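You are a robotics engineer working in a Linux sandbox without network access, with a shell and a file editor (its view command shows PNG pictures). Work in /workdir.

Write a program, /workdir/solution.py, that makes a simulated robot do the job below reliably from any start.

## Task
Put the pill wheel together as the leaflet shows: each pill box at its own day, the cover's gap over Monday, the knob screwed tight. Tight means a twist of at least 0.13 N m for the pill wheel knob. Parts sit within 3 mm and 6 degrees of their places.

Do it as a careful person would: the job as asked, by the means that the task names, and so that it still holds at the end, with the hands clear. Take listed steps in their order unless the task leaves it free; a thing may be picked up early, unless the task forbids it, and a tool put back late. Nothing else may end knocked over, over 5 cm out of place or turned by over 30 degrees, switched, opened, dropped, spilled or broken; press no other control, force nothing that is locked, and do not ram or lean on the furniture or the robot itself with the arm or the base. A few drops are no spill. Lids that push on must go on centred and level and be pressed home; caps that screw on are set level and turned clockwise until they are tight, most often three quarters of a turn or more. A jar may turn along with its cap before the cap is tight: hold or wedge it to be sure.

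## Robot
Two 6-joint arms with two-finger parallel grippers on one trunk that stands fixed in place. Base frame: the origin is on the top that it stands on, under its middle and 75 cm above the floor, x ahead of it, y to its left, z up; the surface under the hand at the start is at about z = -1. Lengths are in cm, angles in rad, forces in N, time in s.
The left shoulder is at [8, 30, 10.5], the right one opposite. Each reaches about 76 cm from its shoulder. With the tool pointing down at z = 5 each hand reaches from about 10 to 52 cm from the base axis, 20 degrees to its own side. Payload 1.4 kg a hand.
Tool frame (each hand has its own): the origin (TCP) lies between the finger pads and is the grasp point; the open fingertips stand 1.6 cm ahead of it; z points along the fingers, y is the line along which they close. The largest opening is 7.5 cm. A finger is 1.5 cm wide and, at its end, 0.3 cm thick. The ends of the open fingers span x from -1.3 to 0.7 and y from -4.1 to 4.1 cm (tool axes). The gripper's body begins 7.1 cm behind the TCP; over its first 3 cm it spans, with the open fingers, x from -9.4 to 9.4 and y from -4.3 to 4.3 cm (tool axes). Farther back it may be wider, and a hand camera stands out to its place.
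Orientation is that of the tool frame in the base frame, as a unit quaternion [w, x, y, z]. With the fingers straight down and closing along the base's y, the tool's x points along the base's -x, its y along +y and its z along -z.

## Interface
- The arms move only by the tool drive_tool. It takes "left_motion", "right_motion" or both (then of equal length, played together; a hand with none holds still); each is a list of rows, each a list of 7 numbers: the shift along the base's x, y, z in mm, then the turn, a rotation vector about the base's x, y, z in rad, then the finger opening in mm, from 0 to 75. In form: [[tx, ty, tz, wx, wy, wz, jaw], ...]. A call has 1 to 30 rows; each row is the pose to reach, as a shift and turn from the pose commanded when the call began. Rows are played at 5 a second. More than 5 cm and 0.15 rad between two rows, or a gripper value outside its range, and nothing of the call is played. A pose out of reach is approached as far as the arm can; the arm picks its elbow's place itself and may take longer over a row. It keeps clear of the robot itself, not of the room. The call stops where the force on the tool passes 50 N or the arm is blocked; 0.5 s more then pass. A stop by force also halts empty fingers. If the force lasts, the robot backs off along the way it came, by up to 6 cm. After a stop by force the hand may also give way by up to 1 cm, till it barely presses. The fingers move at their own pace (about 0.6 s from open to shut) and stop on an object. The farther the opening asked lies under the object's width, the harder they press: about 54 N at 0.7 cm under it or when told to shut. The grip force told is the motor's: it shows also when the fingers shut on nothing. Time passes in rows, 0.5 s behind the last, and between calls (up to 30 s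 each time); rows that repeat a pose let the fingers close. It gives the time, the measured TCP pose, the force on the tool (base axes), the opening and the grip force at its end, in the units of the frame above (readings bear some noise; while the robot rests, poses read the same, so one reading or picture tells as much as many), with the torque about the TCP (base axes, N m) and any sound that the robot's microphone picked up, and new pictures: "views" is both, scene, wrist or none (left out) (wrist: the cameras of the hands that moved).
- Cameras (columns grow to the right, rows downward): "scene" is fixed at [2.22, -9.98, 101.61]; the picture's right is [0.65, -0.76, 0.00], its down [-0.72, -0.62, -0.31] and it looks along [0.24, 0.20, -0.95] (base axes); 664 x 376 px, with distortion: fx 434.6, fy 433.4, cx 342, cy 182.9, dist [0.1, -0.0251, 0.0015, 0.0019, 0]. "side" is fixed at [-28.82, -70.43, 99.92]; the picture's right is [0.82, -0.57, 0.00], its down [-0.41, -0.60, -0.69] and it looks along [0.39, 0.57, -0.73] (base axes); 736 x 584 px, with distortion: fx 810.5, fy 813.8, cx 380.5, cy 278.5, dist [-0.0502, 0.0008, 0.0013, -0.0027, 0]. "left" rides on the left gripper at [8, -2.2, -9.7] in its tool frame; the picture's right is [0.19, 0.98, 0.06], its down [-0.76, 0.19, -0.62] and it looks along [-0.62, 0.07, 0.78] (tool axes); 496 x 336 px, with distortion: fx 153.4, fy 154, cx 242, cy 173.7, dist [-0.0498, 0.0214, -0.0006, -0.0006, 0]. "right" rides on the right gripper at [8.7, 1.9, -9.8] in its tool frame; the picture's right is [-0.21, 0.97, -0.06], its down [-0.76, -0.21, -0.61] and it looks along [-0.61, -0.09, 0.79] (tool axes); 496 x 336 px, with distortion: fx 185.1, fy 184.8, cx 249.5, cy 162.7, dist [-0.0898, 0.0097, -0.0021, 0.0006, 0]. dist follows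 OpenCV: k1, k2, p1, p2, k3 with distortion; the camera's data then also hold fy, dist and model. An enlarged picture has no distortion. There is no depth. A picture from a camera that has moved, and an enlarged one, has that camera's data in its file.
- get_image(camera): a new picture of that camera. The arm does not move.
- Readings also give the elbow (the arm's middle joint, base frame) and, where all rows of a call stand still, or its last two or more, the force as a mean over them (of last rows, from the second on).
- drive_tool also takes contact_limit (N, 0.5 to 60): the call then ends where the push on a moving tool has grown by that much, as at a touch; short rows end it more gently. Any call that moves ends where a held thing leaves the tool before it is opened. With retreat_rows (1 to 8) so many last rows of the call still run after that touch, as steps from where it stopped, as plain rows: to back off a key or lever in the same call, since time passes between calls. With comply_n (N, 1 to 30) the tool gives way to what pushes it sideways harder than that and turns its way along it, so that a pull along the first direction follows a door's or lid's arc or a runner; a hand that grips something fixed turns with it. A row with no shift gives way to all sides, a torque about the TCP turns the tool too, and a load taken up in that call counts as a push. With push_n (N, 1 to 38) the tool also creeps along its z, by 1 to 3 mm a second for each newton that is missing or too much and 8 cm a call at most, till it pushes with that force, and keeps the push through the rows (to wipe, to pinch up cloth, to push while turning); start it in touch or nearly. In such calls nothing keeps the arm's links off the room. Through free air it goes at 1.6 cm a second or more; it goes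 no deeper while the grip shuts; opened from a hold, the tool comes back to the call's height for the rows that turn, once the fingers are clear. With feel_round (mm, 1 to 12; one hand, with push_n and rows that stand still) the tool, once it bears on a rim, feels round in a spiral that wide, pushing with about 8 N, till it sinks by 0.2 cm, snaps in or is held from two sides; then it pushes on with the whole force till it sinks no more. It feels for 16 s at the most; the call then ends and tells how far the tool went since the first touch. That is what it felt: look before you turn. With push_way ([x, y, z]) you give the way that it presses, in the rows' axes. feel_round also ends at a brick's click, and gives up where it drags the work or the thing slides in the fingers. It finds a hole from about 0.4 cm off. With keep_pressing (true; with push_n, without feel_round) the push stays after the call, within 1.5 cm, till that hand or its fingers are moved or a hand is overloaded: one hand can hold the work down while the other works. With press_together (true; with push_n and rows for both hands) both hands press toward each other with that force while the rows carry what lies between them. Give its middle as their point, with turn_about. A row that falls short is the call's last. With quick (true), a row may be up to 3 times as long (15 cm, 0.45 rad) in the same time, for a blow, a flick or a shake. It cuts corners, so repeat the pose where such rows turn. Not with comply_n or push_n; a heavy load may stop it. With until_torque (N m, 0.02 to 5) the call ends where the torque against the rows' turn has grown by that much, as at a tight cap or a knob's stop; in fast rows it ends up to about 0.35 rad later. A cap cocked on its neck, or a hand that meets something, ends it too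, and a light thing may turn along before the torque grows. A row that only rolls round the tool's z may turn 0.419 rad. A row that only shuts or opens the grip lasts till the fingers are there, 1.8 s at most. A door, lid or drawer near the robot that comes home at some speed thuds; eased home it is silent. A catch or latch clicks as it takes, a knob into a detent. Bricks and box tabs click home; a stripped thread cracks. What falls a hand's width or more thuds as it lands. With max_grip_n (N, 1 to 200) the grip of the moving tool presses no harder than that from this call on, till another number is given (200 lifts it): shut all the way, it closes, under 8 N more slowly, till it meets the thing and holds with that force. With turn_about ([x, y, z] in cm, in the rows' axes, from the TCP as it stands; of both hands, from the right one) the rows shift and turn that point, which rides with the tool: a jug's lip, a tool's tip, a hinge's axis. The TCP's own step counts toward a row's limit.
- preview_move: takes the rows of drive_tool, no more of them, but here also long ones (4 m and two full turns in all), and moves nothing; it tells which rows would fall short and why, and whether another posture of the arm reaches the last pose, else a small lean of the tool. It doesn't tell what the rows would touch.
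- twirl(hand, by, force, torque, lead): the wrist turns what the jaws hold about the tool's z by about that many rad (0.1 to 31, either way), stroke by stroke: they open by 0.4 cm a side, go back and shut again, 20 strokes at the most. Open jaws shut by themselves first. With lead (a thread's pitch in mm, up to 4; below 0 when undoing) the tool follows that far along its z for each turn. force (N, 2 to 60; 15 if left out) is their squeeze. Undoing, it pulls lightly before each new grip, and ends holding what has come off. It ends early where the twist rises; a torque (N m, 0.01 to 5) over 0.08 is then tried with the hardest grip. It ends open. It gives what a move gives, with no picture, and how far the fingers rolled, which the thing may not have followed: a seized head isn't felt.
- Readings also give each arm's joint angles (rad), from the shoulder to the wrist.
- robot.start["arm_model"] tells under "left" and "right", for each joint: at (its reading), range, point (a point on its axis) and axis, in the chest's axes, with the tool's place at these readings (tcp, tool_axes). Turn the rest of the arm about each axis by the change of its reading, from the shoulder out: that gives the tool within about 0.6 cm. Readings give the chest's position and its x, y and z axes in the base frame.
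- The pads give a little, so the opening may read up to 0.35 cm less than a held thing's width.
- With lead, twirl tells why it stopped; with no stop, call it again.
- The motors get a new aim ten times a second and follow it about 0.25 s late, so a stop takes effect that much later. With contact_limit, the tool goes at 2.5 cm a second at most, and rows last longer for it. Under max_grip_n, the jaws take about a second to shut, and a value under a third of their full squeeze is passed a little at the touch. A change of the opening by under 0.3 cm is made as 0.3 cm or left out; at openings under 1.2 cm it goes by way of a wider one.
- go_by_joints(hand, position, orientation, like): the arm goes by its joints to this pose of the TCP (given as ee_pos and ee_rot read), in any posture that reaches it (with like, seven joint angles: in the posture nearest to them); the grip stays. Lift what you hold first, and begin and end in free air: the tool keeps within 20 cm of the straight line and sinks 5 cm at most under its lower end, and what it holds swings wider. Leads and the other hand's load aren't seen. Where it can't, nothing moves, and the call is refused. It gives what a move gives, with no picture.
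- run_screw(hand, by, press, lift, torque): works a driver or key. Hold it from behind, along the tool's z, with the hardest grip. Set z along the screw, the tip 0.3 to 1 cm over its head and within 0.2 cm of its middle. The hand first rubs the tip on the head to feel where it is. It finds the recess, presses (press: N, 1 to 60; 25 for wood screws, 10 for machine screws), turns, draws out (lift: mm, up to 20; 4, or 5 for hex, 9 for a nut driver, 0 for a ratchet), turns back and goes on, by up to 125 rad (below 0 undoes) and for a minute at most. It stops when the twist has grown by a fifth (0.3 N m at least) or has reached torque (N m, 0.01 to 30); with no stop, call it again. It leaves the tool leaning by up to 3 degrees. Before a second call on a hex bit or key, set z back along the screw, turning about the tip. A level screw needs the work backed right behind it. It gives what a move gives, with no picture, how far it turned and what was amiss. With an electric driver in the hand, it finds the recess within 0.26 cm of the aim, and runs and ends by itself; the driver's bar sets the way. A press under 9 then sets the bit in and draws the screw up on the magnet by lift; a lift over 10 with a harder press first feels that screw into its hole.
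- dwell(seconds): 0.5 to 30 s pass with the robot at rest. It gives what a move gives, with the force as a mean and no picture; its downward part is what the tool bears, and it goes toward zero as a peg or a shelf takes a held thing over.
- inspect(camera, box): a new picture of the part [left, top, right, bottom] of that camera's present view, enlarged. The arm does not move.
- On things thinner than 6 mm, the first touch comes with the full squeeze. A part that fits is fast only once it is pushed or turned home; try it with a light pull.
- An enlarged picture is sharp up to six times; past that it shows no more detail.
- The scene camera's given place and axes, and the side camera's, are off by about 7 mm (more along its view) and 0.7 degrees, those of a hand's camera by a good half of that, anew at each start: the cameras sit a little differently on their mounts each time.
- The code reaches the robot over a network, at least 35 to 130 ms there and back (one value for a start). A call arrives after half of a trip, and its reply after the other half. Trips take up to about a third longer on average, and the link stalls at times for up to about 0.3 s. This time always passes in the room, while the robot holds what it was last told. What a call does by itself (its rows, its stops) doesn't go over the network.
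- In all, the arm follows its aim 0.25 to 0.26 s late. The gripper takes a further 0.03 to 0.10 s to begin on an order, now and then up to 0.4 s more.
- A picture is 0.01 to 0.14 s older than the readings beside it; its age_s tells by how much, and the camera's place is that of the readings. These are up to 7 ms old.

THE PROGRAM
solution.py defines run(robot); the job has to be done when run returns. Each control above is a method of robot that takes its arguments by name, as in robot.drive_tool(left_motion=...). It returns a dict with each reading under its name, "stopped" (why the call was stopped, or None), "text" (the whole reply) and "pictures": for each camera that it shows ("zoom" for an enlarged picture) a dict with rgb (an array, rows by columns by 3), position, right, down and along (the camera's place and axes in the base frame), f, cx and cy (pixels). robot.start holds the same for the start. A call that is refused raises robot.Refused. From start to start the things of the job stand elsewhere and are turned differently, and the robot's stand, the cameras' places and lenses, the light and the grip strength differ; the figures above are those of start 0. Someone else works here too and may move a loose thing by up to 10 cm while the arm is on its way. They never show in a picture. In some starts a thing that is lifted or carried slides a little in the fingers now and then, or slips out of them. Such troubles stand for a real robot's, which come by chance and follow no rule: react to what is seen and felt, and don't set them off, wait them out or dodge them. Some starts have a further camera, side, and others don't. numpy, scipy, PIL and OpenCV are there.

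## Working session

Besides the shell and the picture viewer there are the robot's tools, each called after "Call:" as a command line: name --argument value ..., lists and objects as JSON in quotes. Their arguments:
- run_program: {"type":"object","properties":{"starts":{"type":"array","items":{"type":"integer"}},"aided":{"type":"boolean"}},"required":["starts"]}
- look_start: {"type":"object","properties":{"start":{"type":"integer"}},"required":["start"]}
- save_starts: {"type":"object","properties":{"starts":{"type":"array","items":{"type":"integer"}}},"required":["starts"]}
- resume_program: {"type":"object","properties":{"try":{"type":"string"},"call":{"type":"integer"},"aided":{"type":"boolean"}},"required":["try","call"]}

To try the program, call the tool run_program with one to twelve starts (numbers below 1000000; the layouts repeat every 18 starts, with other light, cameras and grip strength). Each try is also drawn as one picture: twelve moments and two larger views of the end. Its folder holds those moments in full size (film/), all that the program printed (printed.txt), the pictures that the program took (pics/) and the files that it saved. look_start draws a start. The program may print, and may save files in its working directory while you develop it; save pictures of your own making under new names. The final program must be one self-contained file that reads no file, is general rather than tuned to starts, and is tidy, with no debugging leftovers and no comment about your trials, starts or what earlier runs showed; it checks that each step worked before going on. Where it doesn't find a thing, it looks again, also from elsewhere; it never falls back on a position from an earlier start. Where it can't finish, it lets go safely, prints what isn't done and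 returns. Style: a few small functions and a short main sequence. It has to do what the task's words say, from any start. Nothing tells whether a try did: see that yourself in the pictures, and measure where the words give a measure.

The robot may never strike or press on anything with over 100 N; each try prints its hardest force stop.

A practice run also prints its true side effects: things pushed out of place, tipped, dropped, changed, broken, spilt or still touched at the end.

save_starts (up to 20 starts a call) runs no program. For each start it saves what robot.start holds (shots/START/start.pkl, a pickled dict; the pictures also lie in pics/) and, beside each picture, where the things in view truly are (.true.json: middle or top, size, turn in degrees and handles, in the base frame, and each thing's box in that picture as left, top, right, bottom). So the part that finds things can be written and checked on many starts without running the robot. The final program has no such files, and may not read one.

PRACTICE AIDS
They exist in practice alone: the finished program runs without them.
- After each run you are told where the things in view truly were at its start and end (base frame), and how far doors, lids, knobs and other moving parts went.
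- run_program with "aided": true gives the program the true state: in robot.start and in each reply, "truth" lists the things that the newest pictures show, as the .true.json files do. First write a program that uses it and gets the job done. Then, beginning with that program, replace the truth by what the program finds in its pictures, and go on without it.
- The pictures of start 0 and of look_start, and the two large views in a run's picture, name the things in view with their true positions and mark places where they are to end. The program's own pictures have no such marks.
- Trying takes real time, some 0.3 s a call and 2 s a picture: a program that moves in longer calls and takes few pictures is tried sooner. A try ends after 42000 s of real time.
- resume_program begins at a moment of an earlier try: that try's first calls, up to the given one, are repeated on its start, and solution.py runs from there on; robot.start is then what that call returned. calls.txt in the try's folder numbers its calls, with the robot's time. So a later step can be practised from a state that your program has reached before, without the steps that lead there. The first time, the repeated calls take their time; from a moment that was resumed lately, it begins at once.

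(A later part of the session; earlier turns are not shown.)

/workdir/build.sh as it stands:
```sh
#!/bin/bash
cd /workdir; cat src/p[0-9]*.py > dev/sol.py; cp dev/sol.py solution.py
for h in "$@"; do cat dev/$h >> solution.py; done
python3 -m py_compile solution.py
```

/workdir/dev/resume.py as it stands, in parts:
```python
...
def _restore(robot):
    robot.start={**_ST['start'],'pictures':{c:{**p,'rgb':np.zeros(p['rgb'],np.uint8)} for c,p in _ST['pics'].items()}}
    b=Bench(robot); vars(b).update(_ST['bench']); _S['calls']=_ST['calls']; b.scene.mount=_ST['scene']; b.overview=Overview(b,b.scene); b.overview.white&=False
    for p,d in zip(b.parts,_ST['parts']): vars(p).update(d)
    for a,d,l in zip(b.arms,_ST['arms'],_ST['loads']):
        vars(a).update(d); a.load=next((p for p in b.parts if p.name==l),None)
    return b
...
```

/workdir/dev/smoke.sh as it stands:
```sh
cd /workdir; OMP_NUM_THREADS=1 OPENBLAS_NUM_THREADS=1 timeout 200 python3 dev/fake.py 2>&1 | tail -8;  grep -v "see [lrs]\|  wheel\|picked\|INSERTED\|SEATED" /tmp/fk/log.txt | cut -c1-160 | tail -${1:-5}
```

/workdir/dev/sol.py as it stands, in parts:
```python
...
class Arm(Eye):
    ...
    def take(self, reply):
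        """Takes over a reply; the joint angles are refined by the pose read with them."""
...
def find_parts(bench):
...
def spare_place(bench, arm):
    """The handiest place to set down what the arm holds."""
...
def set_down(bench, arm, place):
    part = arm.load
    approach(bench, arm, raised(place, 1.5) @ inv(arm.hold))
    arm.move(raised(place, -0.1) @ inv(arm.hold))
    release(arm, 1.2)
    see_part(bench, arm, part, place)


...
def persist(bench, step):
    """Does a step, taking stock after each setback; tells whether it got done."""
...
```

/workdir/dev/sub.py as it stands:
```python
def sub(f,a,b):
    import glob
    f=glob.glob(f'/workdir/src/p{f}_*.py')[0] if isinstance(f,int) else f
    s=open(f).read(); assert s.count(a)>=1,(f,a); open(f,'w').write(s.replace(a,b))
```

Call:
resume_program --try "031_start50" --call 197

```text
start 50: the program ran to its end; ended at 479 s after 73 calls; force stops 0; side effects: none; picture: runs/037_start50/film.png
truly, at the start (base frame, cm): pill wheel base middle [38.3, -10.5, 3.3], turned 4.0 degrees; monday pill box middle [44.1, -39.7, 0.8], turned -77.0 degrees; tuesday pill box middle [44.5, 19.3, 0.8], turned -78.0 degrees; wednesday pill box middle [24.2, -14.6, 0.8], turned -104.0 degrees; thursday pill box middle [19.7, -4.7, 0.8], turned -179.0 degrees; friday pill box middle [43.2, -26.9, 0.8], turned 129.0 degrees; saturday pill box middle [30.8, 18.6, 0.8], turned -166.0 degrees; sunday pill box middle [42.7, 6.0, 0.8], turned -26.0 degrees; pill wheel cover middle [28.0, -43.8, -0.1], turned 41.0 degrees; pill wheel knob middle [23.2, 31.8, 0.2], turned 87.0 degrees; pill wheel leaflet middle [64.2, -8.6, 12.6], turned -93.0 degrees; coaster middle [70.0, 40.7, -0.7], turned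 -43.0 degrees; medicine box middle [62.2, -52.8, 0.2], turned -129.0 degrees
truly, at the end (base frame, cm): pill wheel base middle [38.3, -10.5, 3.3], turned 4.0 degrees; monday pill box middle [38.7, -15.6, 2.7], turned -86.0 degrees; tuesday pill box middle [34.5, -14.0, 2.7], turned -137.0 degrees; wednesday pill box middle [33.2, -9.6, 2.7], turned 171.0 degrees; thursday pill box middle [35.7, -6.0, 2.7], turned 119.0 degrees; friday pill box middle [41.2, -31.0, 1.2], turned -103.0 degrees; saturday pill box middle [34.9, 22.4, 1.1], turned -171.0 degrees; sunday pill box middle [27.9, -24.5, 1.1], turned 23.0 degrees; pill wheel cover middle [28.0, -43.8, -0.1], turned 41.0 degrees; pill wheel knob middle [23.2, 31.8, 0.2], turned 87.0 degrees; pill wheel leaflet middle [64.2, -8.6, 12.6], turned -93.0 degrees
<run_path>.Setback: the left arm was stopped: stopped in row 5 (left hand): the held thing left the tool; the commanded pose is now the measured one
```

```bash
cd /workdir && tail -2 runs/037_start50/calls.txt; head -2 runs/037_start50/calls.txt; cat > dev/e3.py <<'E'

def _run(robot):
    now=robot.start; b=_restore(robot); _S['calls']=270
    for a in b.arms: a.take(now); a.aim,a.aim_known=a.reading,False
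    a=b.arms[0]; a.jaw,a.load=0,None
    persist(b,take_stock)
    for p in b.boxes[4:]: print(persist(b,partial(install,part=p)))
    persist(b,free_hands)
E
./build.sh dbg.py resume.py e3.py
```

```text
269 475.4 s inspect
270 478.5 s drive_tool
1 3.2 s drive_tool
2 5.1 s drive_tool
```

Call:
resume_program --try "037_start50" --call 270

```text
start 50: the program ran to its end; ended at 844 s after 222 calls; force stops 0; side effects: none; picture: runs/038_start50/film.png
truly, at the start (base frame, cm): pill wheel base middle [38.3, -10.5, 3.3], turned 4.0 degrees; monday pill box middle [44.1, -39.7, 0.8], turned -77.0 degrees; tuesday pill box middle [44.5, 19.3, 0.8], turned -78.0 degrees; wednesday pill box middle [24.2, -14.6, 0.8], turned -104.0 degrees; thursday pill box middle [19.7, -4.7, 0.8], turned -179.0 degrees; friday pill box middle [43.2, -26.9, 0.8], turned 129.0 degrees; saturday pill box middle [30.8, 18.6, 0.8], turned -166.0 degrees; sunday pill box middle [42.7, 6.0, 0.8], turned -26.0 degrees; pill wheel cover middle [28.0, -43.8, -0.1], turned 41.0 degrees; pill wheel knob middle [23.2, 31.8, 0.2], turned 87.0 degrees; pill wheel leaflet middle [64.2, -8.6, 12.6], turned -93.0 degrees; coaster middle [70.0, 40.7, -0.7], turned -43.0 degrees; medicine box middle [62.2, -52.8, 0.2], turned -129.0 degrees
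truly, at the end (base frame, cm): pill wheel base middle [38.3, -10.5, 3.3], turned 4.0 degrees; monday pill box middle [38.7, -15.6, 2.7], turned -86.0 degrees; tuesday pill box middle [34.5, -14.0, 2.7], turned -137.0 degrees; wednesday pill box middle [33.2, -9.6, 2.7], turned 171.0 degrees; thursday pill box middle [35.7, -5.9, 2.7], turned 119.0 degrees; friday pill box middle [40.3, -5.7, 2.7], turned 68.0 degrees; saturday pill box middle [43.2, -9.0, 2.7], turned 17.0 degrees; sunday pill box middle [42.5, -13.4, 2.7], turned -34.0 degrees; pill wheel cover middle [28.0, -43.8, -0.1], turned 41.0 degrees; pill wheel knob middle [23.2, 31.8, 0.2], turned 87.0 degrees
Looking again: the right arm was stopped: right hand out of reach, approached as far as the arm can.
True
True
True
```

```bash
cd /workdir && grep "PLAN\|!! dr\|SEATED\|~\|picked" runs/038_start50/log.txt | grep -v "see s" | cut -c1-230
```

```text
[295 510s] PLAN Friday box right from (41.9 -30.4 -0.5) lean (0) w (3.4) to (46.0 -36.0 1.1) True
[298 543s]   see r Fri~1-1 0.98 d (0.6 -2.9 -5.8 -2.8 0.8 0.2) z (-0.58)
[300 546s]   see r Fri~1-1 0.96 d (-0.0 2.1 -0.0 0.3 -0.0 0.2) z (-0.58)
[307 557s]   see r Fri~1-1 0.88 d (-0.6 1.6 0.2 2.5 -1.2 -0.9) z (0.51)
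[307 557s]   picked gap 3.45 grip 19.7 hold (-0.5 0.3 -1.4 0.7 -2.3 0.8)
[317 581s] !! drive_tool None ["right hand out of reach, approached as far as the arm can: row 10 (row 10: the arm would meet the robot's body; short by 1.0 cm and 0.017 rad)"]
[333 593s] PLAN Friday box right from (42.7 -37.6 -0.5) lean (20) w (4.3) to (40.7 -5.2 1.0) True
[342 625s]   picked gap 4.24 grip 19.8 hold (-1.0 1.0 0.1 -0.1 -0.1 0.4)
[370 660s] SEATED Friday box (0.6 -1.2 -0.8 0.9 -0.5 -0.4)
[371 660s] PLAN Saturday box right from (23.8 -1.0 -0.5) lean (10) w (4.3) to (43.8 -8.1 1.1) True
[379 673s]   picked gap 4.24 grip 20.0 hold (0.2 0.6 -0.8 -0.3 0.5 -0.3)
[438 744s] SEATED Saturday box (-0.1 1.8 -1.8 0.8 0.2 0.5)
[439 744s] PLAN Sunday box right from (28.7 -24.0 -0.5) lean (0) w (3.4) to (32.0 26.0 1.1) True
[441 749s]   see r Sun~0+1 0.89 d (-0.9 -0.4 -4.0 1.9 -1.2 1.4) z (-0.40)
[444 753s]   see r Sun~0+1 0.81 d (-0.1 0.0 -0.7 -1.9 -0.5 -1.4) z (-0.47)
[448 759s]   see r Sun~0+1 0.97 d (-0.8 0.6 -0.6 -0.5 1.6 0.3) z (1.05)
[448 759s]   picked gap 3.45 grip 20.4 hold (0.9 1.4 -0.2 -0.6 1.7 -0.4)
[461 784s] PLAN Sunday box right from (32.0 22.1 -0.5) lean (30) w (4.3) to (43.1 -12.8 1.0) True
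[475 816s]   picked gap 4.24 grip 19.7 hold (-0.7 0.9 1.0 -0.9 -0.9 -0.0)
[489 835s] SEATED Sunday box (-0.6 -0.1 -0.1 1.0 0.9 1.2)
```

View /workdir/runs/038_start50/film.png

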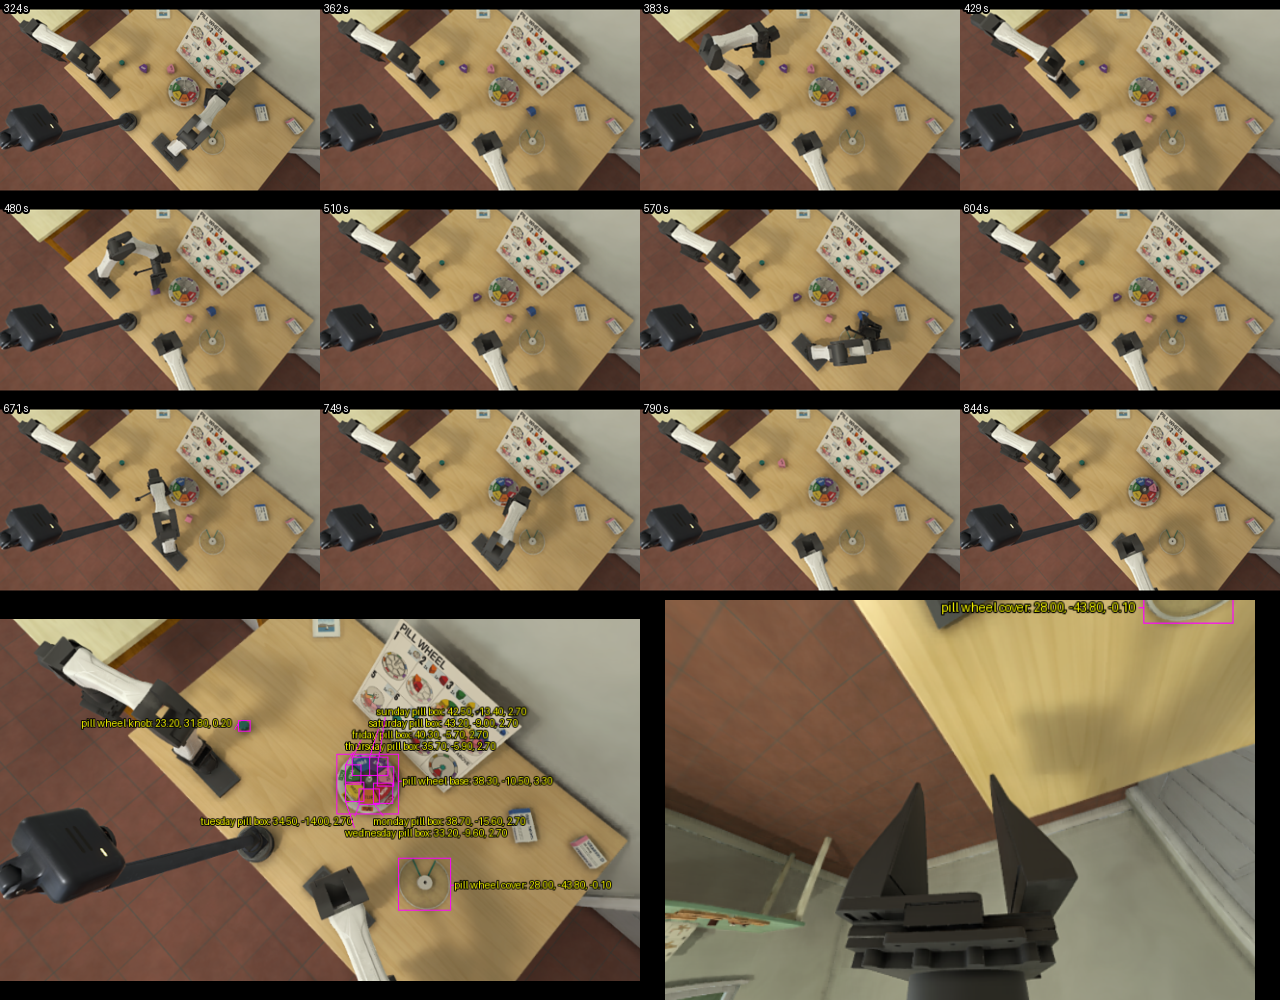

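```bash
cd /workdir && grep "LOWER" runs/038_start50/log.txt | cut -c1-200; for r in runs/031_start*; do echo -n "$r: "; grep -h "LOWER\|INSERTED" $r/log.txt | awk '/LOWER/{n++} /INSERTED/{printf "%d ",n; n=0}'; echo; done
```

```text
[366 656s] LOWER Fri (6.5) (0.4 -1.0 0.9 1.0 1.0 -0.2) aim (0.0 0.0) cam (1 11 9) L (29)
[405 706s] LOWER Sat (0.4) (-0.0 -0.3 6.9 0.8 1.4 -0.1) aim (0.0 0.0) cam (-1 -10 12) L (40)
[420 723s] LOWER Sat (0.5) (-0.6 0.2 6.9 0.2 0.6 -0.7) aim (0.0 0.4) cam (-1 -10 11) L (40)
[434 739s] LOWER Sat (7.0) (0.2 0.5 0.4 0.7 1.0 0.2) aim (0.0 -0.5) cam (-1 -10 11) L (25)
[485 830s] LOWER Sun (6.4) (-0.4 0.0 1.0 -2.1 1.1 1.0) aim (0.0 0.0) cam (-1 -12 8) L (41)
runs/031_start126: 1 1 1 1 1 1 4 1 1 1 
runs/031_start127: 1 1 3 2 1 1 1 1 1 
runs/031_start128: 1 1 1 1 1 1 1 1 1 
runs/031_start130: 1 1 1 1 1 1 5 1 1 
runs/031_start131: 1 1 1 1 1 1 1 1 1 
runs/031_start133: 1 2 1 1 1 1 1 1 1 1 
runs/031_start135: 
runs/031_start137: 1 1 1 1 1 1 4 
runs/031_start138: 1 1 1 1 1 1 1 1 1 
runs/031_start142: 1 1 1 1 9 1 1 1 1 
runs/031_start46: 1 1 2 2 1 1 1 1 5 
runs/031_start50: 1 1 1 1 
```

```bash
cd /workdir && PYTHONPATH=dev:$PYTHONPATH python3 - <<'E'
from sub import sub
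sub(7,'''def take_stock(bench):''','''def unload(bench):
    for arm in bench.arms:
        if arm.load:
            set_down(bench, arm, spare_place(bench, arm))


def take_stock(bench):''')
sub(7,'''    find_parts(bench)
    for arm in bench.arms:
        if arm.load:
            set_down(bench, arm, spare_place(bench, arm))
''','''    find_parts(bench)
    unload(bench)
''')
sub(7,'''            persist(bench, take_stock)
''','''            persist(bench, unload)
            persist(bench, free_hands)
''')
E
bash dev/smoke.sh 2>&1 | tail -5; ./build.sh dbg.py; rm -rf /tmp/src_039; cp -r src /tmp/src_039; df -h /workdir | tail -1; du -sh runs
```

```text
[531 309s] PLAN Saturday box left from (42.5 6.5 0.9) lean (20) w (4.3) to (42.3 6.8 1.0) True
[559 365s] LOWER Sat (6.8) (0.1 -1.2 0.5 2.1 0.4 -1.2) aim (0.0 0.0) cam (0 8 14) L (-27)
[564 368s] PLAN Sunday box right from (60.0 -9.4 -0.5) lean (30) w (4.3) to (43.4 2.5 1.0) True
[590 404s] LOWER Sun (13.1) (-0.1 -0.9 -5.7 -0.6 1.9 -0.1) aim (0.0 0.0) cam (-1 -12 6) L (5)
[596 416s] END real 38
/dev/vda        252G  6.1G   76G   8% /
4.4G	runs
```

```bash
cd /workdir && cat dev/smoke.sh; cat dev/fake.py | head -60
```

```text
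cd /workdir; OMP_NUM_THREADS=1 OPENBLAS_NUM_THREADS=1 timeout 200 python3 dev/fake.py 2>&1 | tail -8;  grep -v "see [lrs]\|  wheel\|picked\|INSERTED\|SEATED" /tmp/fk/log.txt | cut -c1-160 | tail -${1:-5}
# smoke test of solution.py: python3 fake.py [start]  (kinematic stand-in, hand fits return the guess)
import sys,os,pickle,json,numpy as np,cv2,importlib.util
st=int(sys.argv[1]) if sys.argv[1:] else 34
os.makedirs('/tmp/fk',exist_ok=True); os.chdir('/tmp/fk')
sp=importlib.util.spec_from_file_location('S','/workdir/solution.py');S=importlib.util.module_from_spec(sp);sys.modules['S']=S;sp.loader.exec_module(S)
def load(f):
    j=json.load(open(f+'.json')); j['rgb']=cv2.imread(f+'.png')[...,::-1]; return j
B=[];_bi=S.Bench.__init__
def bi(s,r): _bi(s,r);B.append(s)
S.Bench.__init__=bi
class R:
    class Refused(Exception): pass
    def __init__(s):
        s.start=pickle.load(open(f'/workdir/shots/{st}/start.pkl','rb'));s.o={k:v for k,v in s.start.items() if k not in('pictures','truth')};s.o['text']='';s.o['stopped']=None
        s.a={n:S.Arm(s,n) for n in('left','right')};s.c={n:a.tool for n,a in s.a.items()};s.n=0;s.turns=0
        s.whole=load(f'/workdir/runs/022_start{st}/pics/005_zoom')
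    def drive_tool(s,views=None,max_grip_n=None,**k):
        s.n+=1
        for key,rows in k.items():
            n=key[:-7];a=s.a[n];r=np.array(rows);assert len(r)<=30
            d=np.diff(np.vstack([np.zeros(7),r]),axis=0);assert np.linalg.norm(d[:,:3],axis=1).max()<=50
            T=S.pose(turn=r[-1,3:6])@s.c[n];T[:3,3]=s.c[n][:3,3]+r[-1,:3]/10
            for row in r[::2].tolist()+[r[-1]]:
                G=S.pose(turn=row[3:6])@s.c[n];G[:3,3]=s.c[n][:3,3]+np.array(row[:3])/10;a.reading=a.solve(G[None],a.q,-.3)[0][0]
            s.c[n]=T;x,y,z,w=S.Rotation.from_matrix(a.tool[:3,:3]).as_quat()
            b=B[-1];nxt=next((p for p in b.parts if not p.seated),b.knob)
            gap=r[-1,6]/10 or W[0]
            if nxt is b.knob and b.knob.seated and not r[-1,6]: s.turns+=1
            s.o.update({n+'_ee_pos':a.tool[:3,3],n+'_ee_rot':[w,x,y,z],n+'_joint angles':np.insert(a.q,2,0),n+'_finger_gap':gap,n+'_torque':[0,0,.5 if s.turns>30 else .07],'t':s.o['t']+len(r)/5+.5})
        return dict(s.o,stopped='test' if s.n in(70,131) else None)
    def preview_move(s,**k): return dict(text='every row is in reach',stopped=None)
    def inspect(s,camera,box):
        s.cam=camera
        if camera!='scene': return dict(s.o,pictures={'zoom':s.start['pictures'][camera]})
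        p=dict(s.whole);k=min(6,664/(box[2]-box[0]));M=np.array([[k,0,-k*box[0]],[0,k,-k*box[1]]],float)
        p['rgb']=cv2.warpAffine(p['rgb'],M,(int(k*(box[2]-box[0])),int(k*(box[3]-box[1]))),flags=cv2.INTER_CUBIC);p['f']*=k;p['cx']=k*(p['cx']-box[0]);p['cy']=k*(p['cy']-box[1])
        return dict(s.o,pictures={'zoom':p})
r=R();W=[4];_f=S.fit;_p=S.plan
def fit(v,g,m,*a,**k):
    if r.cam=='scene': return _f(v,g,m,*a,**k)[0],.8
    m(g)
    if hasattr(S,'_S'): S._S['share']=.9
    return (g@S.pose((0,0,-.14)) if r.turns and len(a[-1])==5 else g),.9
def plan(*a,**k):
    o=_p(*a,**k);W[0]=o[1].width;return o
S.fit=fit;S.plan=plan
S.run(r)
```

Call:
run_program --starts '[135,137,300,301,302,303,304,305,306,307,308,309]'

```text
start 135: the program ran to its end; ended at 1193 s after 741 calls; force stops 0; side effects: none; picture: runs/039_start135/film.png
truly, at the start (base frame, cm): pill wheel base middle [37.5, -11.9, 3.3], turned -83.0 degrees; monday pill box middle [34.3, 0.1, 1.1], turned 172.0 degrees; tuesday pill box middle [33.9, 15.5, 1.1], turned -74.0 degrees; wednesday pill box middle [38.0, -27.6, 1.1], turned 142.0 degrees; thursday pill box middle [26.4, -31.3, 1.1], turned 89.0 degrees; friday pill box middle [39.9, -44.6, 1.1], turned -75.0 degrees; saturday pill box middle [41.9, 5.4, 1.1], turned -10.0 degrees; sunday pill box middle [19.9, -1.7, 1.1], turned 88.0 degrees; pill wheel cover middle [21.4, -47.3, 0.3], turned 54.0 degrees; pill wheel knob middle [27.8, 15.1, 0.5], turned 131.0 degrees; coaster middle [62.5, 27.3, -0.3], turned -71.0 degrees; pill wheel leaflet middle [60.3, -8.6, 12.7], turned -97.0 degrees; medicine box middle [61.7, -55.9, 0.7], turned -102.0 degrees
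truly, at the end (base frame, cm): pill wheel base middle [37.3, -11.3, 3.3], turned -87.0 degrees; monday pill box middle [32.6, -11.6, 2.7], turned -177.0 degrees; tuesday pill box middle [34.2, -7.7, 2.7], turned 132.0 degrees; wednesday pill box middle [38.1, -6.7, 2.7], turned 81.0 degrees; thursday pill box middle [41.3, -9.0, 2.7], turned 29.0 degrees; friday pill box middle [41.6, -13.1, 2.7], turned -22.0 degrees; saturday pill box middle [38.6, -15.8, 2.7], turned -74.0 degrees; sunday pill box middle [34.5, -15.0, 2.7], turned -126.0 degrees; pill wheel cover middle [37.6, -11.2, 5.2], turned -177.0 degrees; pill wheel knob middle [37.3, -11.3, 7.1], turned -64.0 degrees
The pill wheel is put together.

start 137: the program ran to its end; ended at 1794 s after 1014 calls; force stops 0; side effects: none; picture: runs/039_start137/film.png
truly, at the start (base frame, cm): pill wheel base middle [39.5, -14.0, 3.8], turned -21.0 degrees; monday pill box middle [31.6, 7.3, 1.6], turned -7.0 degrees; tuesday pill box middle [19.4, -15.5, 1.6], turned 13.0 degrees; wednesday pill box middle [63.5, -31.3, 1.6], turned -178.0 degrees; thursday pill box middle [13.6, 0.1, 1.6], turned 94.0 degrees; friday pill box middle [5.7, 12.6, 1.6], turned -56.0 degrees; saturday pill box middle [30.4, -2.6, 1.6], turned -146.0 degrees; sunday pill box middle [27.6, -36.2, 1.6], turned 92.0 degrees; pill wheel cover middle [41.0, -55.7, 0.8], turned 88.0 degrees; pill wheel knob middle [47.9, -37.6, 1.0], turned 153.0 degrees; coaster middle [34.7, 31.0, 0.2], turned -64.0 degrees; pill wheel leaflet middle [62.5, -1.8, 14.0], turned -50.0 degrees
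truly, at the end (base frame, cm): pill wheel base middle [39.7, -13.1, 3.8], turned -23.0 degrees; monday pill box middle [37.9, -17.5, 3.3], turned -113.0 degrees; tuesday pill box middle [35.1, -14.4, 3.3], turned -165.0 degrees; wednesday pill box middle [23.9, 14.2, 1.6], turned 87.0 degrees; thursday pill box middle [39.6, -8.4, 3.3], turned 93.0 degrees; friday pill box middle [43.3, -10.0, 3.3], turned 41.0 degrees; saturday pill box middle [44.4, -13.9, 3.3], turned -10.0 degrees; sunday pill box middle [42.0, -17.3, 3.3], turned -62.0 degrees; pill wheel cover middle [41.0, -55.7, 0.8], turned 88.0 degrees; pill wheel knob middle [47.9, -37.6, 1.0], turned 153.0 degrees; coaster middle [34.7, 31.0, 0.2], turned -64.0 degrees
Looking again: the Thursday box does not go into its seat.
Looking again: the left arm was stopped: left hand out of reach, approached as far as the arm can.
Looking again: the left arm was stopped: left hand out of reach, approached as far as the arm can.
Looking again: the left arm was stopped: left hand out of reach, approached as far as the arm can.
Looking again: the left arm was stopped: left hand out of reach, approached as far as the arm can.
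Looking again: the left arm was stopped: left hand out of reach, approached as far as the arm can.
Looking again: the Sunday box does not go into its seat.
Looking again: the Wednesday box is not where it should be.
Looking again: the Wednesday box is not where it should be.
Looking again: the Wednesday box is not where it should be.
Looking again: the Wednesday box is not where it should be.
Looking again: the right arm was stopped: stopped in row 6 (right hand): the held thing left the tool; the commanded pose is now the measured one.
Looking again: the left arm was stopped: stopped in row 5 (left hand): the held thing left the tool; the commanded pose is now the measured one.
Looking again: the right arm was stopped: right hand out of reach, approached as far as the arm can.
Not done: checking the boxes, putting the cover on, setting the knob on, tightening the knob, letting the knob go, checking the cover, clearing the hands

start 300: the program ran to its end; ended at 1330 s after 861 calls; force stops 0; side effects: none; picture: runs/039_start300/film.png
truly, at the start (base frame, cm): pill wheel base middle [34.5, -0.1, 3.0], turned -160.0 degrees; monday pill box middle [17.9, 16.8, 0.7], turned -169.0 degrees; tuesday pill box middle [37.8, 13.7, 0.7], turned 82.0 degrees; wednesday pill box middle [46.3, 23.1, 0.7], turned 81.0 degrees; thursday pill box middle [28.1, 16.5, 0.7], turned 148.0 degrees; friday pill box middle [45.0, -32.3, 0.7], turned 110.0 degrees; saturday pill box middle [21.5, 34.5, 0.7], turned 16.0 degrees; sunday pill box middle [17.4, -19.7, 0.7], turned 42.0 degrees; pill wheel cover middle [26.5, -36.5, -0.1], turned 61.0 degrees; pill wheel knob middle [25.4, -18.4, 0.2], turned 128.0 degrees; pill wheel leaflet middle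 [58.3, -5.4, 13.4], turned -83.0 degrees; medicine box middle [67.4, -37.1, 0.3], turned -135.0 degrees; coaster middle [61.1, 54.1, -0.6], turned -12.0 degrees; medicine box middle [72.1, -52.4, 0.4], turned -145.0 degrees
truly, at the end (base frame, cm): pill wheel base middle [34.7, 0.1, 3.0], turned -162.0 degrees; monday pill box middle [33.2, 4.6, 2.4], turned 108.0 degrees; tuesday pill box middle [37.3, 4.1, 2.4], turned 57.0 degrees; wednesday pill box middle [39.4, 0.5, 2.4], turned 5.0 degrees; thursday pill box middle [38.1, -3.3, 2.4], turned -47.0 degrees; friday pill box middle [34.1, -4.6, 2.4], turned -97.0 degrees; saturday pill box middle [30.7, -2.4, 2.4], turned -149.0 degrees; sunday pill box middle [30.3, 1.7, 2.4], turned 159.0 degrees; pill wheel cover middle [34.9, -0.2, 5.0], turned 108.0 degrees; pill wheel knob middle [34.7, 0.1, 6.9], turned 53.0 degrees
Looking again: the Wednesday box is not where it should be.
The pill wheel is put together.

start 301: the program ran to its end; ended at 1148 s after 727 calls; force stops 0; side effects: none; picture: runs/039_start301/film.png
truly, at the start (base frame, cm): pill wheel base middle [31.0, -8.1, 3.3], turned -84.0 degrees; monday pill box middle [37.3, 23.6, 0.9], turned 141.0 degrees; tuesday pill box middle [46.7, -32.7, 0.9], turned -70.0 degrees; wednesday pill box middle [33.5, 13.6, 0.9], turned 144.0 degrees; thursday pill box middle [26.3, -28.4, 0.9], turned -15.0 degrees; friday pill box middle [28.9, 21.8, 0.9], turned -175.0 degrees; saturday pill box middle [31.6, 38.9, 0.9], turned 85.0 degrees; sunday pill box middle [15.5, -0.5, 0.9], turned -138.0 degrees; pill wheel cover middle [27.5, -43.3, 0.0], turned 56.0 degrees; pill wheel knob middle [35.0, -21.5, 0.3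], turned 167.0 degrees; coaster middle [58.8, 36.3, -0.6], turned -119.0 degrees; medicine box middle [63.0, -45.2, 0.4], turned -100.0 degrees; pill wheel leaflet middle [55.7, 2.4, 13.2], turned -93.0 degrees; medicine box middle [64.3, -62.1, 0.4], turned -108.0 degrees
truly, at the end (base frame, cm): pill wheel base middle [30.9, -8.0, 3.3], turned -84.0 degrees; monday pill box middle [25.9, -8.5, 2.7], turned -174.0 degrees; tuesday pill box middle [27.4, -4.4, 2.7], turned 134.0 degrees; wednesday pill box middle [31.6, -2.9, 2.7], turned 83.0 degrees; thursday pill box middle [35.3, -5.3, 2.7], turned 32.0 degrees; friday pill box middle [35.7, -9.8, 2.7], turned -20.0 degrees; saturday pill box middle [32.6, -12.8, 2.7], turned -72.0 degrees; sunday pill box middle [28.2, -12.3, 2.7], turned -123.0 degrees; pill wheel cover middle [31.3, -8.0, 5.4], turned -175.0 degrees; pill wheel knob middle [30.9, -8.0, 7.5], turned -124.0 degrees
The pill wheel is put together.

start 302: the program ran to its end; ended at 1324 s after 864 calls; force stops 0; side effects: none; picture: runs/039_start302/film.png
truly, at the start (base frame, cm): pill wheel base middle [38.3, -10.5, 3.3], turned 4.0 degrees; monday pill box middle [44.1, -39.7, 0.8], turned -77.0 degrees; tuesday pill box middle [44.5, 19.3, 0.8], turned -78.0 degrees; wednesday pill box middle [24.2, -14.6, 0.8], turned -104.0 degrees; thursday pill box middle [19.7, -4.7, 0.8], turned -179.0 degrees; friday pill box middle [43.2, -26.9, 0.8], turned 129.0 degrees; saturday pill box middle [30.8, 18.6, 0.8], turned -166.0 degrees; sunday pill box middle [42.7, 6.0, 0.8], turned -26.0 degrees; pill wheel cover middle [28.0, -43.8, -0.1], turned 41.0 degrees; pill wheel knob middle [23.2, 31.8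, 0.2], turned 87.0 degrees; pill wheel leaflet middle [64.2, -8.6, 12.6], turned -93.0 degrees; coaster middle [70.0, 40.7, -0.7], turned -43.0 degrees; medicine box middle [62.2, -52.8, 0.2], turned -129.0 degrees
truly, at the end (base frame, cm): pill wheel base middle [38.1, -10.2, 3.3], turned 2.0 degrees; monday pill box middle [38.4, -15.3, 2.7], turned -88.0 degrees; tuesday pill box middle [34.3, -13.5, 2.7], turned -139.0 degrees; wednesday pill box middle [33.1, -9.2, 2.7], turned 169.0 degrees; thursday pill box middle [35.7, -5.6, 2.7], turned 119.0 degrees; friday pill box middle [40.2, -5.5, 2.7], turned 66.0 degrees; saturday pill box middle [43.1, -8.9, 2.7], turned 15.0 degrees; sunday pill box middle [42.3, -13.3, 2.7], turned -36.0 degrees; pill wheel cover middle [38.2, -9.8, 5.4], turned -88.0 degrees; pill wheel knob middle [38.1, -10.2, 7.4], turned 131.0 degrees
The pill wheel is put together.

start 303: the program ran to its end; ended at 1125 s after 721 calls; force stops 0; side effects: none; picture: runs/039_start303/film.png
truly, at the start (base frame, cm): pill wheel base middle [32.5, -19.7, 3.2], turned -140.0 degrees; monday pill box middle [10.0, -8.3, 0.8], turned -55.0 degrees; tuesday pill box middle [69.6, -32.0, 0.8], turned -40.0 degrees; wednesday pill box middle [16.4, 4.9, 0.8], turned -176.0 degrees; thursday pill box middle [26.3, 9.1, 0.8], turned -146.0 degrees; friday pill box middle [38.6, 3.2, 0.8], turned 5.0 degrees; saturday pill box middle [27.3, -0.8, 0.8], turned 40.0 degrees; sunday pill box middle [52.5, -18.4, 0.8], turned 66.0 degrees; pill wheel cover middle [52.7, -53.8, 0.0], turned 81.0 degrees; pill wheel knob middle [46.8, -34.0, 0.2], turned 119.0 degrees; coaster middle [25.4, 43.3, -0.6], turned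 21.0 degrees; pill wheel leaflet middle [64.2, 2.5, 13.3], turned -46.0 degrees
truly, at the end (base frame, cm): pill wheel base middle [32.2, -17.9, 3.2], turned -144.0 degrees; monday pill box middle [29.3, -13.8, 2.6], turned 126.0 degrees; tuesday pill box middle [33.5, -13.1, 2.6], turned 75.0 degrees; wednesday pill box middle [36.7, -15.9, 2.6], turned 23.0 degrees; thursday pill box middle [36.5, -20.2, 2.6], turned -28.0 degrees; friday pill box middle [33.0, -22.7, 2.6], turned -80.0 degrees; saturday pill box middle [29.0, -21.6, 2.6], turned -131.0 degrees; sunday pill box middle [27.3, -17.6, 2.6], turned 177.0 degrees; pill wheel cover middle [32.4, -18.2, 5.2], turned 126.0 degrees; pill wheel knob middle [32.2, -17.9, 7.2], turned 131.0 degrees; coaster middle [25.4, 43.3, -0.6], turned 21.0 degrees
Looking again: the Sunday box is not where it should be.
The pill wheel is put together.

start 304: the program ran to its end; ended at 1306 s after 845 calls; force stops 0; side effects: none; picture: runs/039_start304/film.png
truly, at the start (base frame, cm): pill wheel base middle [37.9, -10.8, 3.3], turned -17.0 degrees; monday pill box middle [43.7, 10.0, 0.8], turned 175.0 degrees; tuesday pill box middle [24.1, 13.8, 0.8], turned -170.0 degrees; wednesday pill box middle [32.8, 17.2, 0.8], turned 69.0 degrees; thursday pill box middle [22.5, -18.7, 0.8], turned -148.0 degrees; friday pill box middle [22.4, 32.0, 0.8], turned 17.0 degrees; saturday pill box middle [17.8, 13.7, 0.8], turned 17.0 degrees; sunday pill box middle [42.8, -35.1, 0.8], turned -88.0 degrees; pill wheel cover middle [22.0, -42.8, -0.1], turned 14.0 degrees; pill wheel knob middle [34.4, -23.9, 0.2], turned -35.0 degrees; medicine box middle [60.9, -44.3, 0.2], turned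 -35.0 degrees; pill wheel leaflet middle [63.1, -9.6, 12.3], turned -92.0 degrees; coaster middle [65.0, 42.1, -0.7], turned -35.0 degrees; medicine box middle [62.4, -62.3, 0.2], turned -110.0 degrees
truly, at the end (base frame, cm): pill wheel base middle [37.9, -10.7, 3.3], turned -17.0 degrees; monday pill box middle [36.3, -15.7, 2.7], turned -107.0 degrees; tuesday pill box middle [33.1, -12.7, 2.7], turned -159.0 degrees; wednesday pill box middle [33.4, -8.2, 2.7], turned 151.0 degrees; thursday pill box middle [37.0, -5.6, 2.7], turned 99.0 degrees; friday pill box middle [41.4, -7.0, 2.7], turned 47.0 degrees; saturday pill box middle [43.0, -11.1, 2.7], turned -5.0 degrees; sunday pill box middle [40.9, -15.0, 2.7], turned -56.0 degrees; pill wheel cover middle [38.0, -10.4, 5.4], turned -107.0 degrees; pill wheel knob middle [37.9, -10.7, 7.5], turned 136.0 degrees
The pill wheel is put together.

start 305: the program ran to its end; ended at 1107 s after 720 calls; force stops 0; side effects: none; picture: runs/039_start305/film.png
truly, at the start (base frame, cm): pill wheel base middle [35.4, -19.0, 3.5], turned -110.0 degrees; monday pill box middle [36.6, -43.5, 1.1], turned -98.0 degrees; tuesday pill box middle [36.1, 2.8, 1.1], turned -160.0 degrees; wednesday pill box middle [39.5, 15.1, 1.1], turned 57.0 degrees; thursday pill box middle [19.3, -36.6, 1.1], turned 10.0 degrees; friday pill box middle [32.5, -33.3, 1.1], turned 119.0 degrees; saturday pill box middle [24.3, 14.9, 1.1], turned 50.0 degrees; sunday pill box middle [23.0, 25.0, 1.1], turned -55.0 degrees; pill wheel cover middle [18.4, -52.0, 0.3], turned 64.0 degrees; pill wheel knob middle [19.4, -0.7, 0.5], turned -179.0 degrees; pill wheel leaflet middle [59.4, -23.6, 13.3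], turned -97.0 degrees; coaster middle [64.4, 25.0, -0.4], turned -76.0 degrees; medicine box middle [54.8, -58.0, 0.7], turned -74.0 degrees
truly, at the end (base frame, cm): pill wheel base middle [35.4, -18.9, 3.5], turned -110.0 degrees; monday pill box middle [30.6, -17.2, 2.9], turned 160.0 degrees; tuesday pill box middle [33.7, -14.1, 2.9], turned 109.0 degrees; wednesday pill box middle [38.1, -14.6, 2.9], turned 57.0 degrees; thursday pill box middle [40.3, -18.3, 2.9], turned 5.0 degrees; friday pill box middle [38.9, -22.5, 2.9], turned -45.0 degrees; saturday pill box middle [34.7, -23.9, 2.9], turned -97.0 degrees; sunday pill box middle [31.1, -21.5, 2.9], turned -148.0 degrees; pill wheel cover middle [35.7, -19.0, 5.6], turned 160.0 degrees; pill wheel knob middle [35.4, -18.9, 7.6], turned 156.0 degrees
The pill wheel is put together.

start 306: the program ran to its end; ended at 976 s after 536 calls; force stops 0; side effects: none; picture: runs/039_start306/film.png
truly, at the start (base frame, cm): pill wheel base middle [32.7, 3.6, 3.3], turned -101.0 degrees; monday pill box middle [40.6, -26.4, 0.8], turned -79.0 degrees; tuesday pill box middle [27.9, 34.9, 0.8], turned 93.0 degrees; wednesday pill box middle [37.7, 24.2, 0.8], turned 167.0 degrees; thursday pill box middle [22.4, 27.0, 0.8], turned 61.0 degrees; friday pill box middle [20.3, 37.4, 0.8], turned -176.0 degrees; saturday pill box middle [29.1, -11.7, 0.8], turned 0.0 degrees; sunday pill box middle [38.6, -12.8, 0.8], turned -42.0 degrees; pill wheel cover middle [24.2, -27.3, -0.1], turned -92.0 degrees; pill wheel knob middle [39.1, 30.3, 0.2], turned -140.0 degrees; medicine box middle [66.5, -31.3, 0.3], turned -44.0 degrees; pill wheel leaflet middle [59.9, 5.7,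 13.0], turned -100.0 degrees; coaster middle [66.0, 55.0, -0.7], turned -84.0 degrees; medicine box middle [71.1, -49.6, 0.2], turned -59.0 degrees
truly, at the end (base frame, cm): pill wheel base middle [32.7, 3.6, 3.3], turned -101.0 degrees; monday pill box middle [27.7, 4.6, 2.7], turned 169.0 degrees; tuesday pill box middle [30.3, 8.1, 2.7], turned 118.0 degrees; wednesday pill box middle [34.8, 8.4, 2.7], turned 67.0 degrees; thursday pill box middle [37.7, 4.9, 2.7], turned 15.0 degrees; friday pill box middle [36.9, 0.5, 2.7], turned -36.0 degrees; saturday pill box middle [32.9, -1.5, 2.7], turned -88.0 degrees; sunday pill box middle [28.8, 0.3, 2.7], turned -139.0 degrees; pill wheel cover middle [33.0, 3.6, 5.4], turned 169.0 degrees; pill wheel knob middle [39.1, 30.3, 0.2], turned -140.0 degrees
Looking again: the knob is nowhere in sight.
Looking again: the knob is nowhere in sight.
Looking again: the knob is nowhere in sight.
Looking again: the knob is nowhere in sight.
Looking again: the knob is nowhere in sight.
Looking again: the knob is nowhere in sight.
Looking again: the knob is nowhere in sight.
Not done: setting the knob on, tightening the knob, letting the knob go, checking the cover, clearing the hands

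start 307: the program ran to its end; ended at 1365 s after 832 calls; force stops 0; side effects: none; picture: runs/039_start307/film.png
truly, at the start (base frame, cm): pill wheel base middle [41.2, 19.2, 2.9], turned -66.0 degrees; monday pill box middle [43.4, 38.0, 0.6], turned 2.0 degrees; tuesday pill box middle [37.7, 3.9, 0.6], turned 167.0 degrees; wednesday pill box middle [20.5, 3.1, 0.6], turned -153.0 degrees; thursday pill box middle [49.4, 34.2, 0.6], turned -98.0 degrees; friday pill box middle [20.3, 39.0, 0.6], turned -125.0 degrees; saturday pill box middle [38.7, -13.7, 0.6], turned -79.0 degrees; sunday pill box middle [35.6, 37.8, 0.6], turned 89.0 degrees; pill wheel cover middle [24.5, -18.2, -0.2], turned 42.0 degrees; pill wheel knob middle [32.1, 43.3, 0.1], turned -21.0 degrees; medicine box middle [62.5, -21.7, 0.2], turned -78.0 degrees; pill wheel leaflet middle [65.8, 15.5, 13.0], turned -94.0 degrees; medicine box middle [68.6, -44.3, 0.2], turned -140.0 degrees; coaster middle [62.9, 62.9, -0.7], turned -62.0 degrees
truly, at the end (base frame, cm): pill wheel base middle [41.7, 19.7, 2.9], turned -70.0 degrees; monday pill box middle [37.3, 18.2, 2.3], turned -160.0 degrees; tuesday pill box middle [37.7, 22.2, 2.3], turned 148.0 degrees; wednesday pill box middle [41.1, 24.4, 2.3], turned 96.0 degrees; thursday pill box middle [45.1, 23.1, 2.3], turned 45.0 degrees; friday pill box middle [46.4, 19.2, 2.3], turned -6.0 degrees; saturday pill box middle [44.2, 15.8, 2.3], turned -57.0 degrees; sunday pill box middle [40.2, 15.3, 2.3], turned -109.0 degrees; pill wheel cover middle [42.0, 19.9, 4.8], turned -160.0 degrees; pill wheel knob middle [41.7, 19.7, 6.7], turned -75.0 degrees
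The pill wheel is put together.

start 308: the program ran to its end; ended at 1194 s after 756 calls; force stops 0; side effects: none; picture: runs/039_start308/film.png
truly, at the start (base frame, cm): pill wheel base middle [35.7, -12.1, 3.4], turned -79.0 degrees; monday pill box middle [40.1, 26.0, 1.1], turned 50.0 degrees; tuesday pill box middle [44.2, -33.5, 1.1], turned 83.0 degrees; wednesday pill box middle [37.8, 5.0, 1.1], turned -178.0 degrees; thursday pill box middle [32.8, -28.9, 1.1], turned 132.0 degrees; friday pill box middle [20.7, 14.7, 1.1], turned -138.0 degrees; saturday pill box middle [43.5, 14.3, 1.1], turned 170.0 degrees; sunday pill box middle [22.3, -30.2, 1.1], turned -161.0 degrees; pill wheel cover middle [21.7, -42.8, 0.3], turned 26.0 degrees; pill wheel knob middle [17.0, -0.7, 0.6], turned -145.0 degrees; pill wheel leaflet middle [62.0, -21.1, 13.2], turned -88.0 degrees; coaster middle [66.6, 33.9, -0.2], turned 150.0 degrees
truly, at the end (base frame, cm): pill wheel base middle [35.0, -10.4, 3.4], turned -84.0 degrees; monday pill box middle [30.2, -10.9, 2.9], turned -174.0 degrees; tuesday pill box middle [31.6, -7.0, 2.9], turned 136.0 degrees; wednesday pill box middle [35.5, -5.7, 2.9], turned 84.0 degrees; thursday pill box middle [39.0, -7.8, 2.9], turned 32.0 degrees; friday pill box middle [39.5, -12.0, 2.9], turned -19.0 degrees; saturday pill box middle [36.6, -14.9, 2.9], turned -71.0 degrees; sunday pill box middle [32.4, -14.4, 2.9], turned -122.0 degrees; pill wheel cover middle [35.3, -10.4, 5.4], turned -174.0 degrees; pill wheel knob middle [35.0, -10.4, 7.3], turned 79.0 degrees
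The pill wheel is put together.

start 309: the program ran to its end; ended at 1345 s after 826 calls; force stops 0; side effects: none; picture: runs/039_start309/film.png
truly, at the start (base frame, cm): 
truly, at the end (base frame, cm): pill wheel base middle [30.7, -8.3, 3.7], turned -99.0 degrees; monday pill box middle [26.1, -7.6, 3.2], turned 171.0 degrees; tuesday pill box middle [28.4, -4.2, 3.2], turned 120.0 degrees; wednesday pill box middle [32.4, -3.9, 3.2], turned 69.0 degrees; thursday pill box middle [35.2, -6.9, 3.2], turned 17.0 degrees; friday pill box middle [34.6, -10.9, 3.2], turned -34.0 degrees; saturday pill box middle [31.0, -12.9, 3.2], turned -86.0 degrees; sunday pill box middle [27.3, -11.4, 3.2], turned -137.0 degrees; pill wheel cover middle [31.1, -8.3, 5.7], turned 172.0 degrees; pill wheel knob middle [30.7, -8.3, 7.6], turned -114.0 degrees
Looking again: the fingers missed the Saturday box.
Looking again: the right arm was stopped: right hand out of reach, approached as far as the arm can.
The pill wheel is put together.
```

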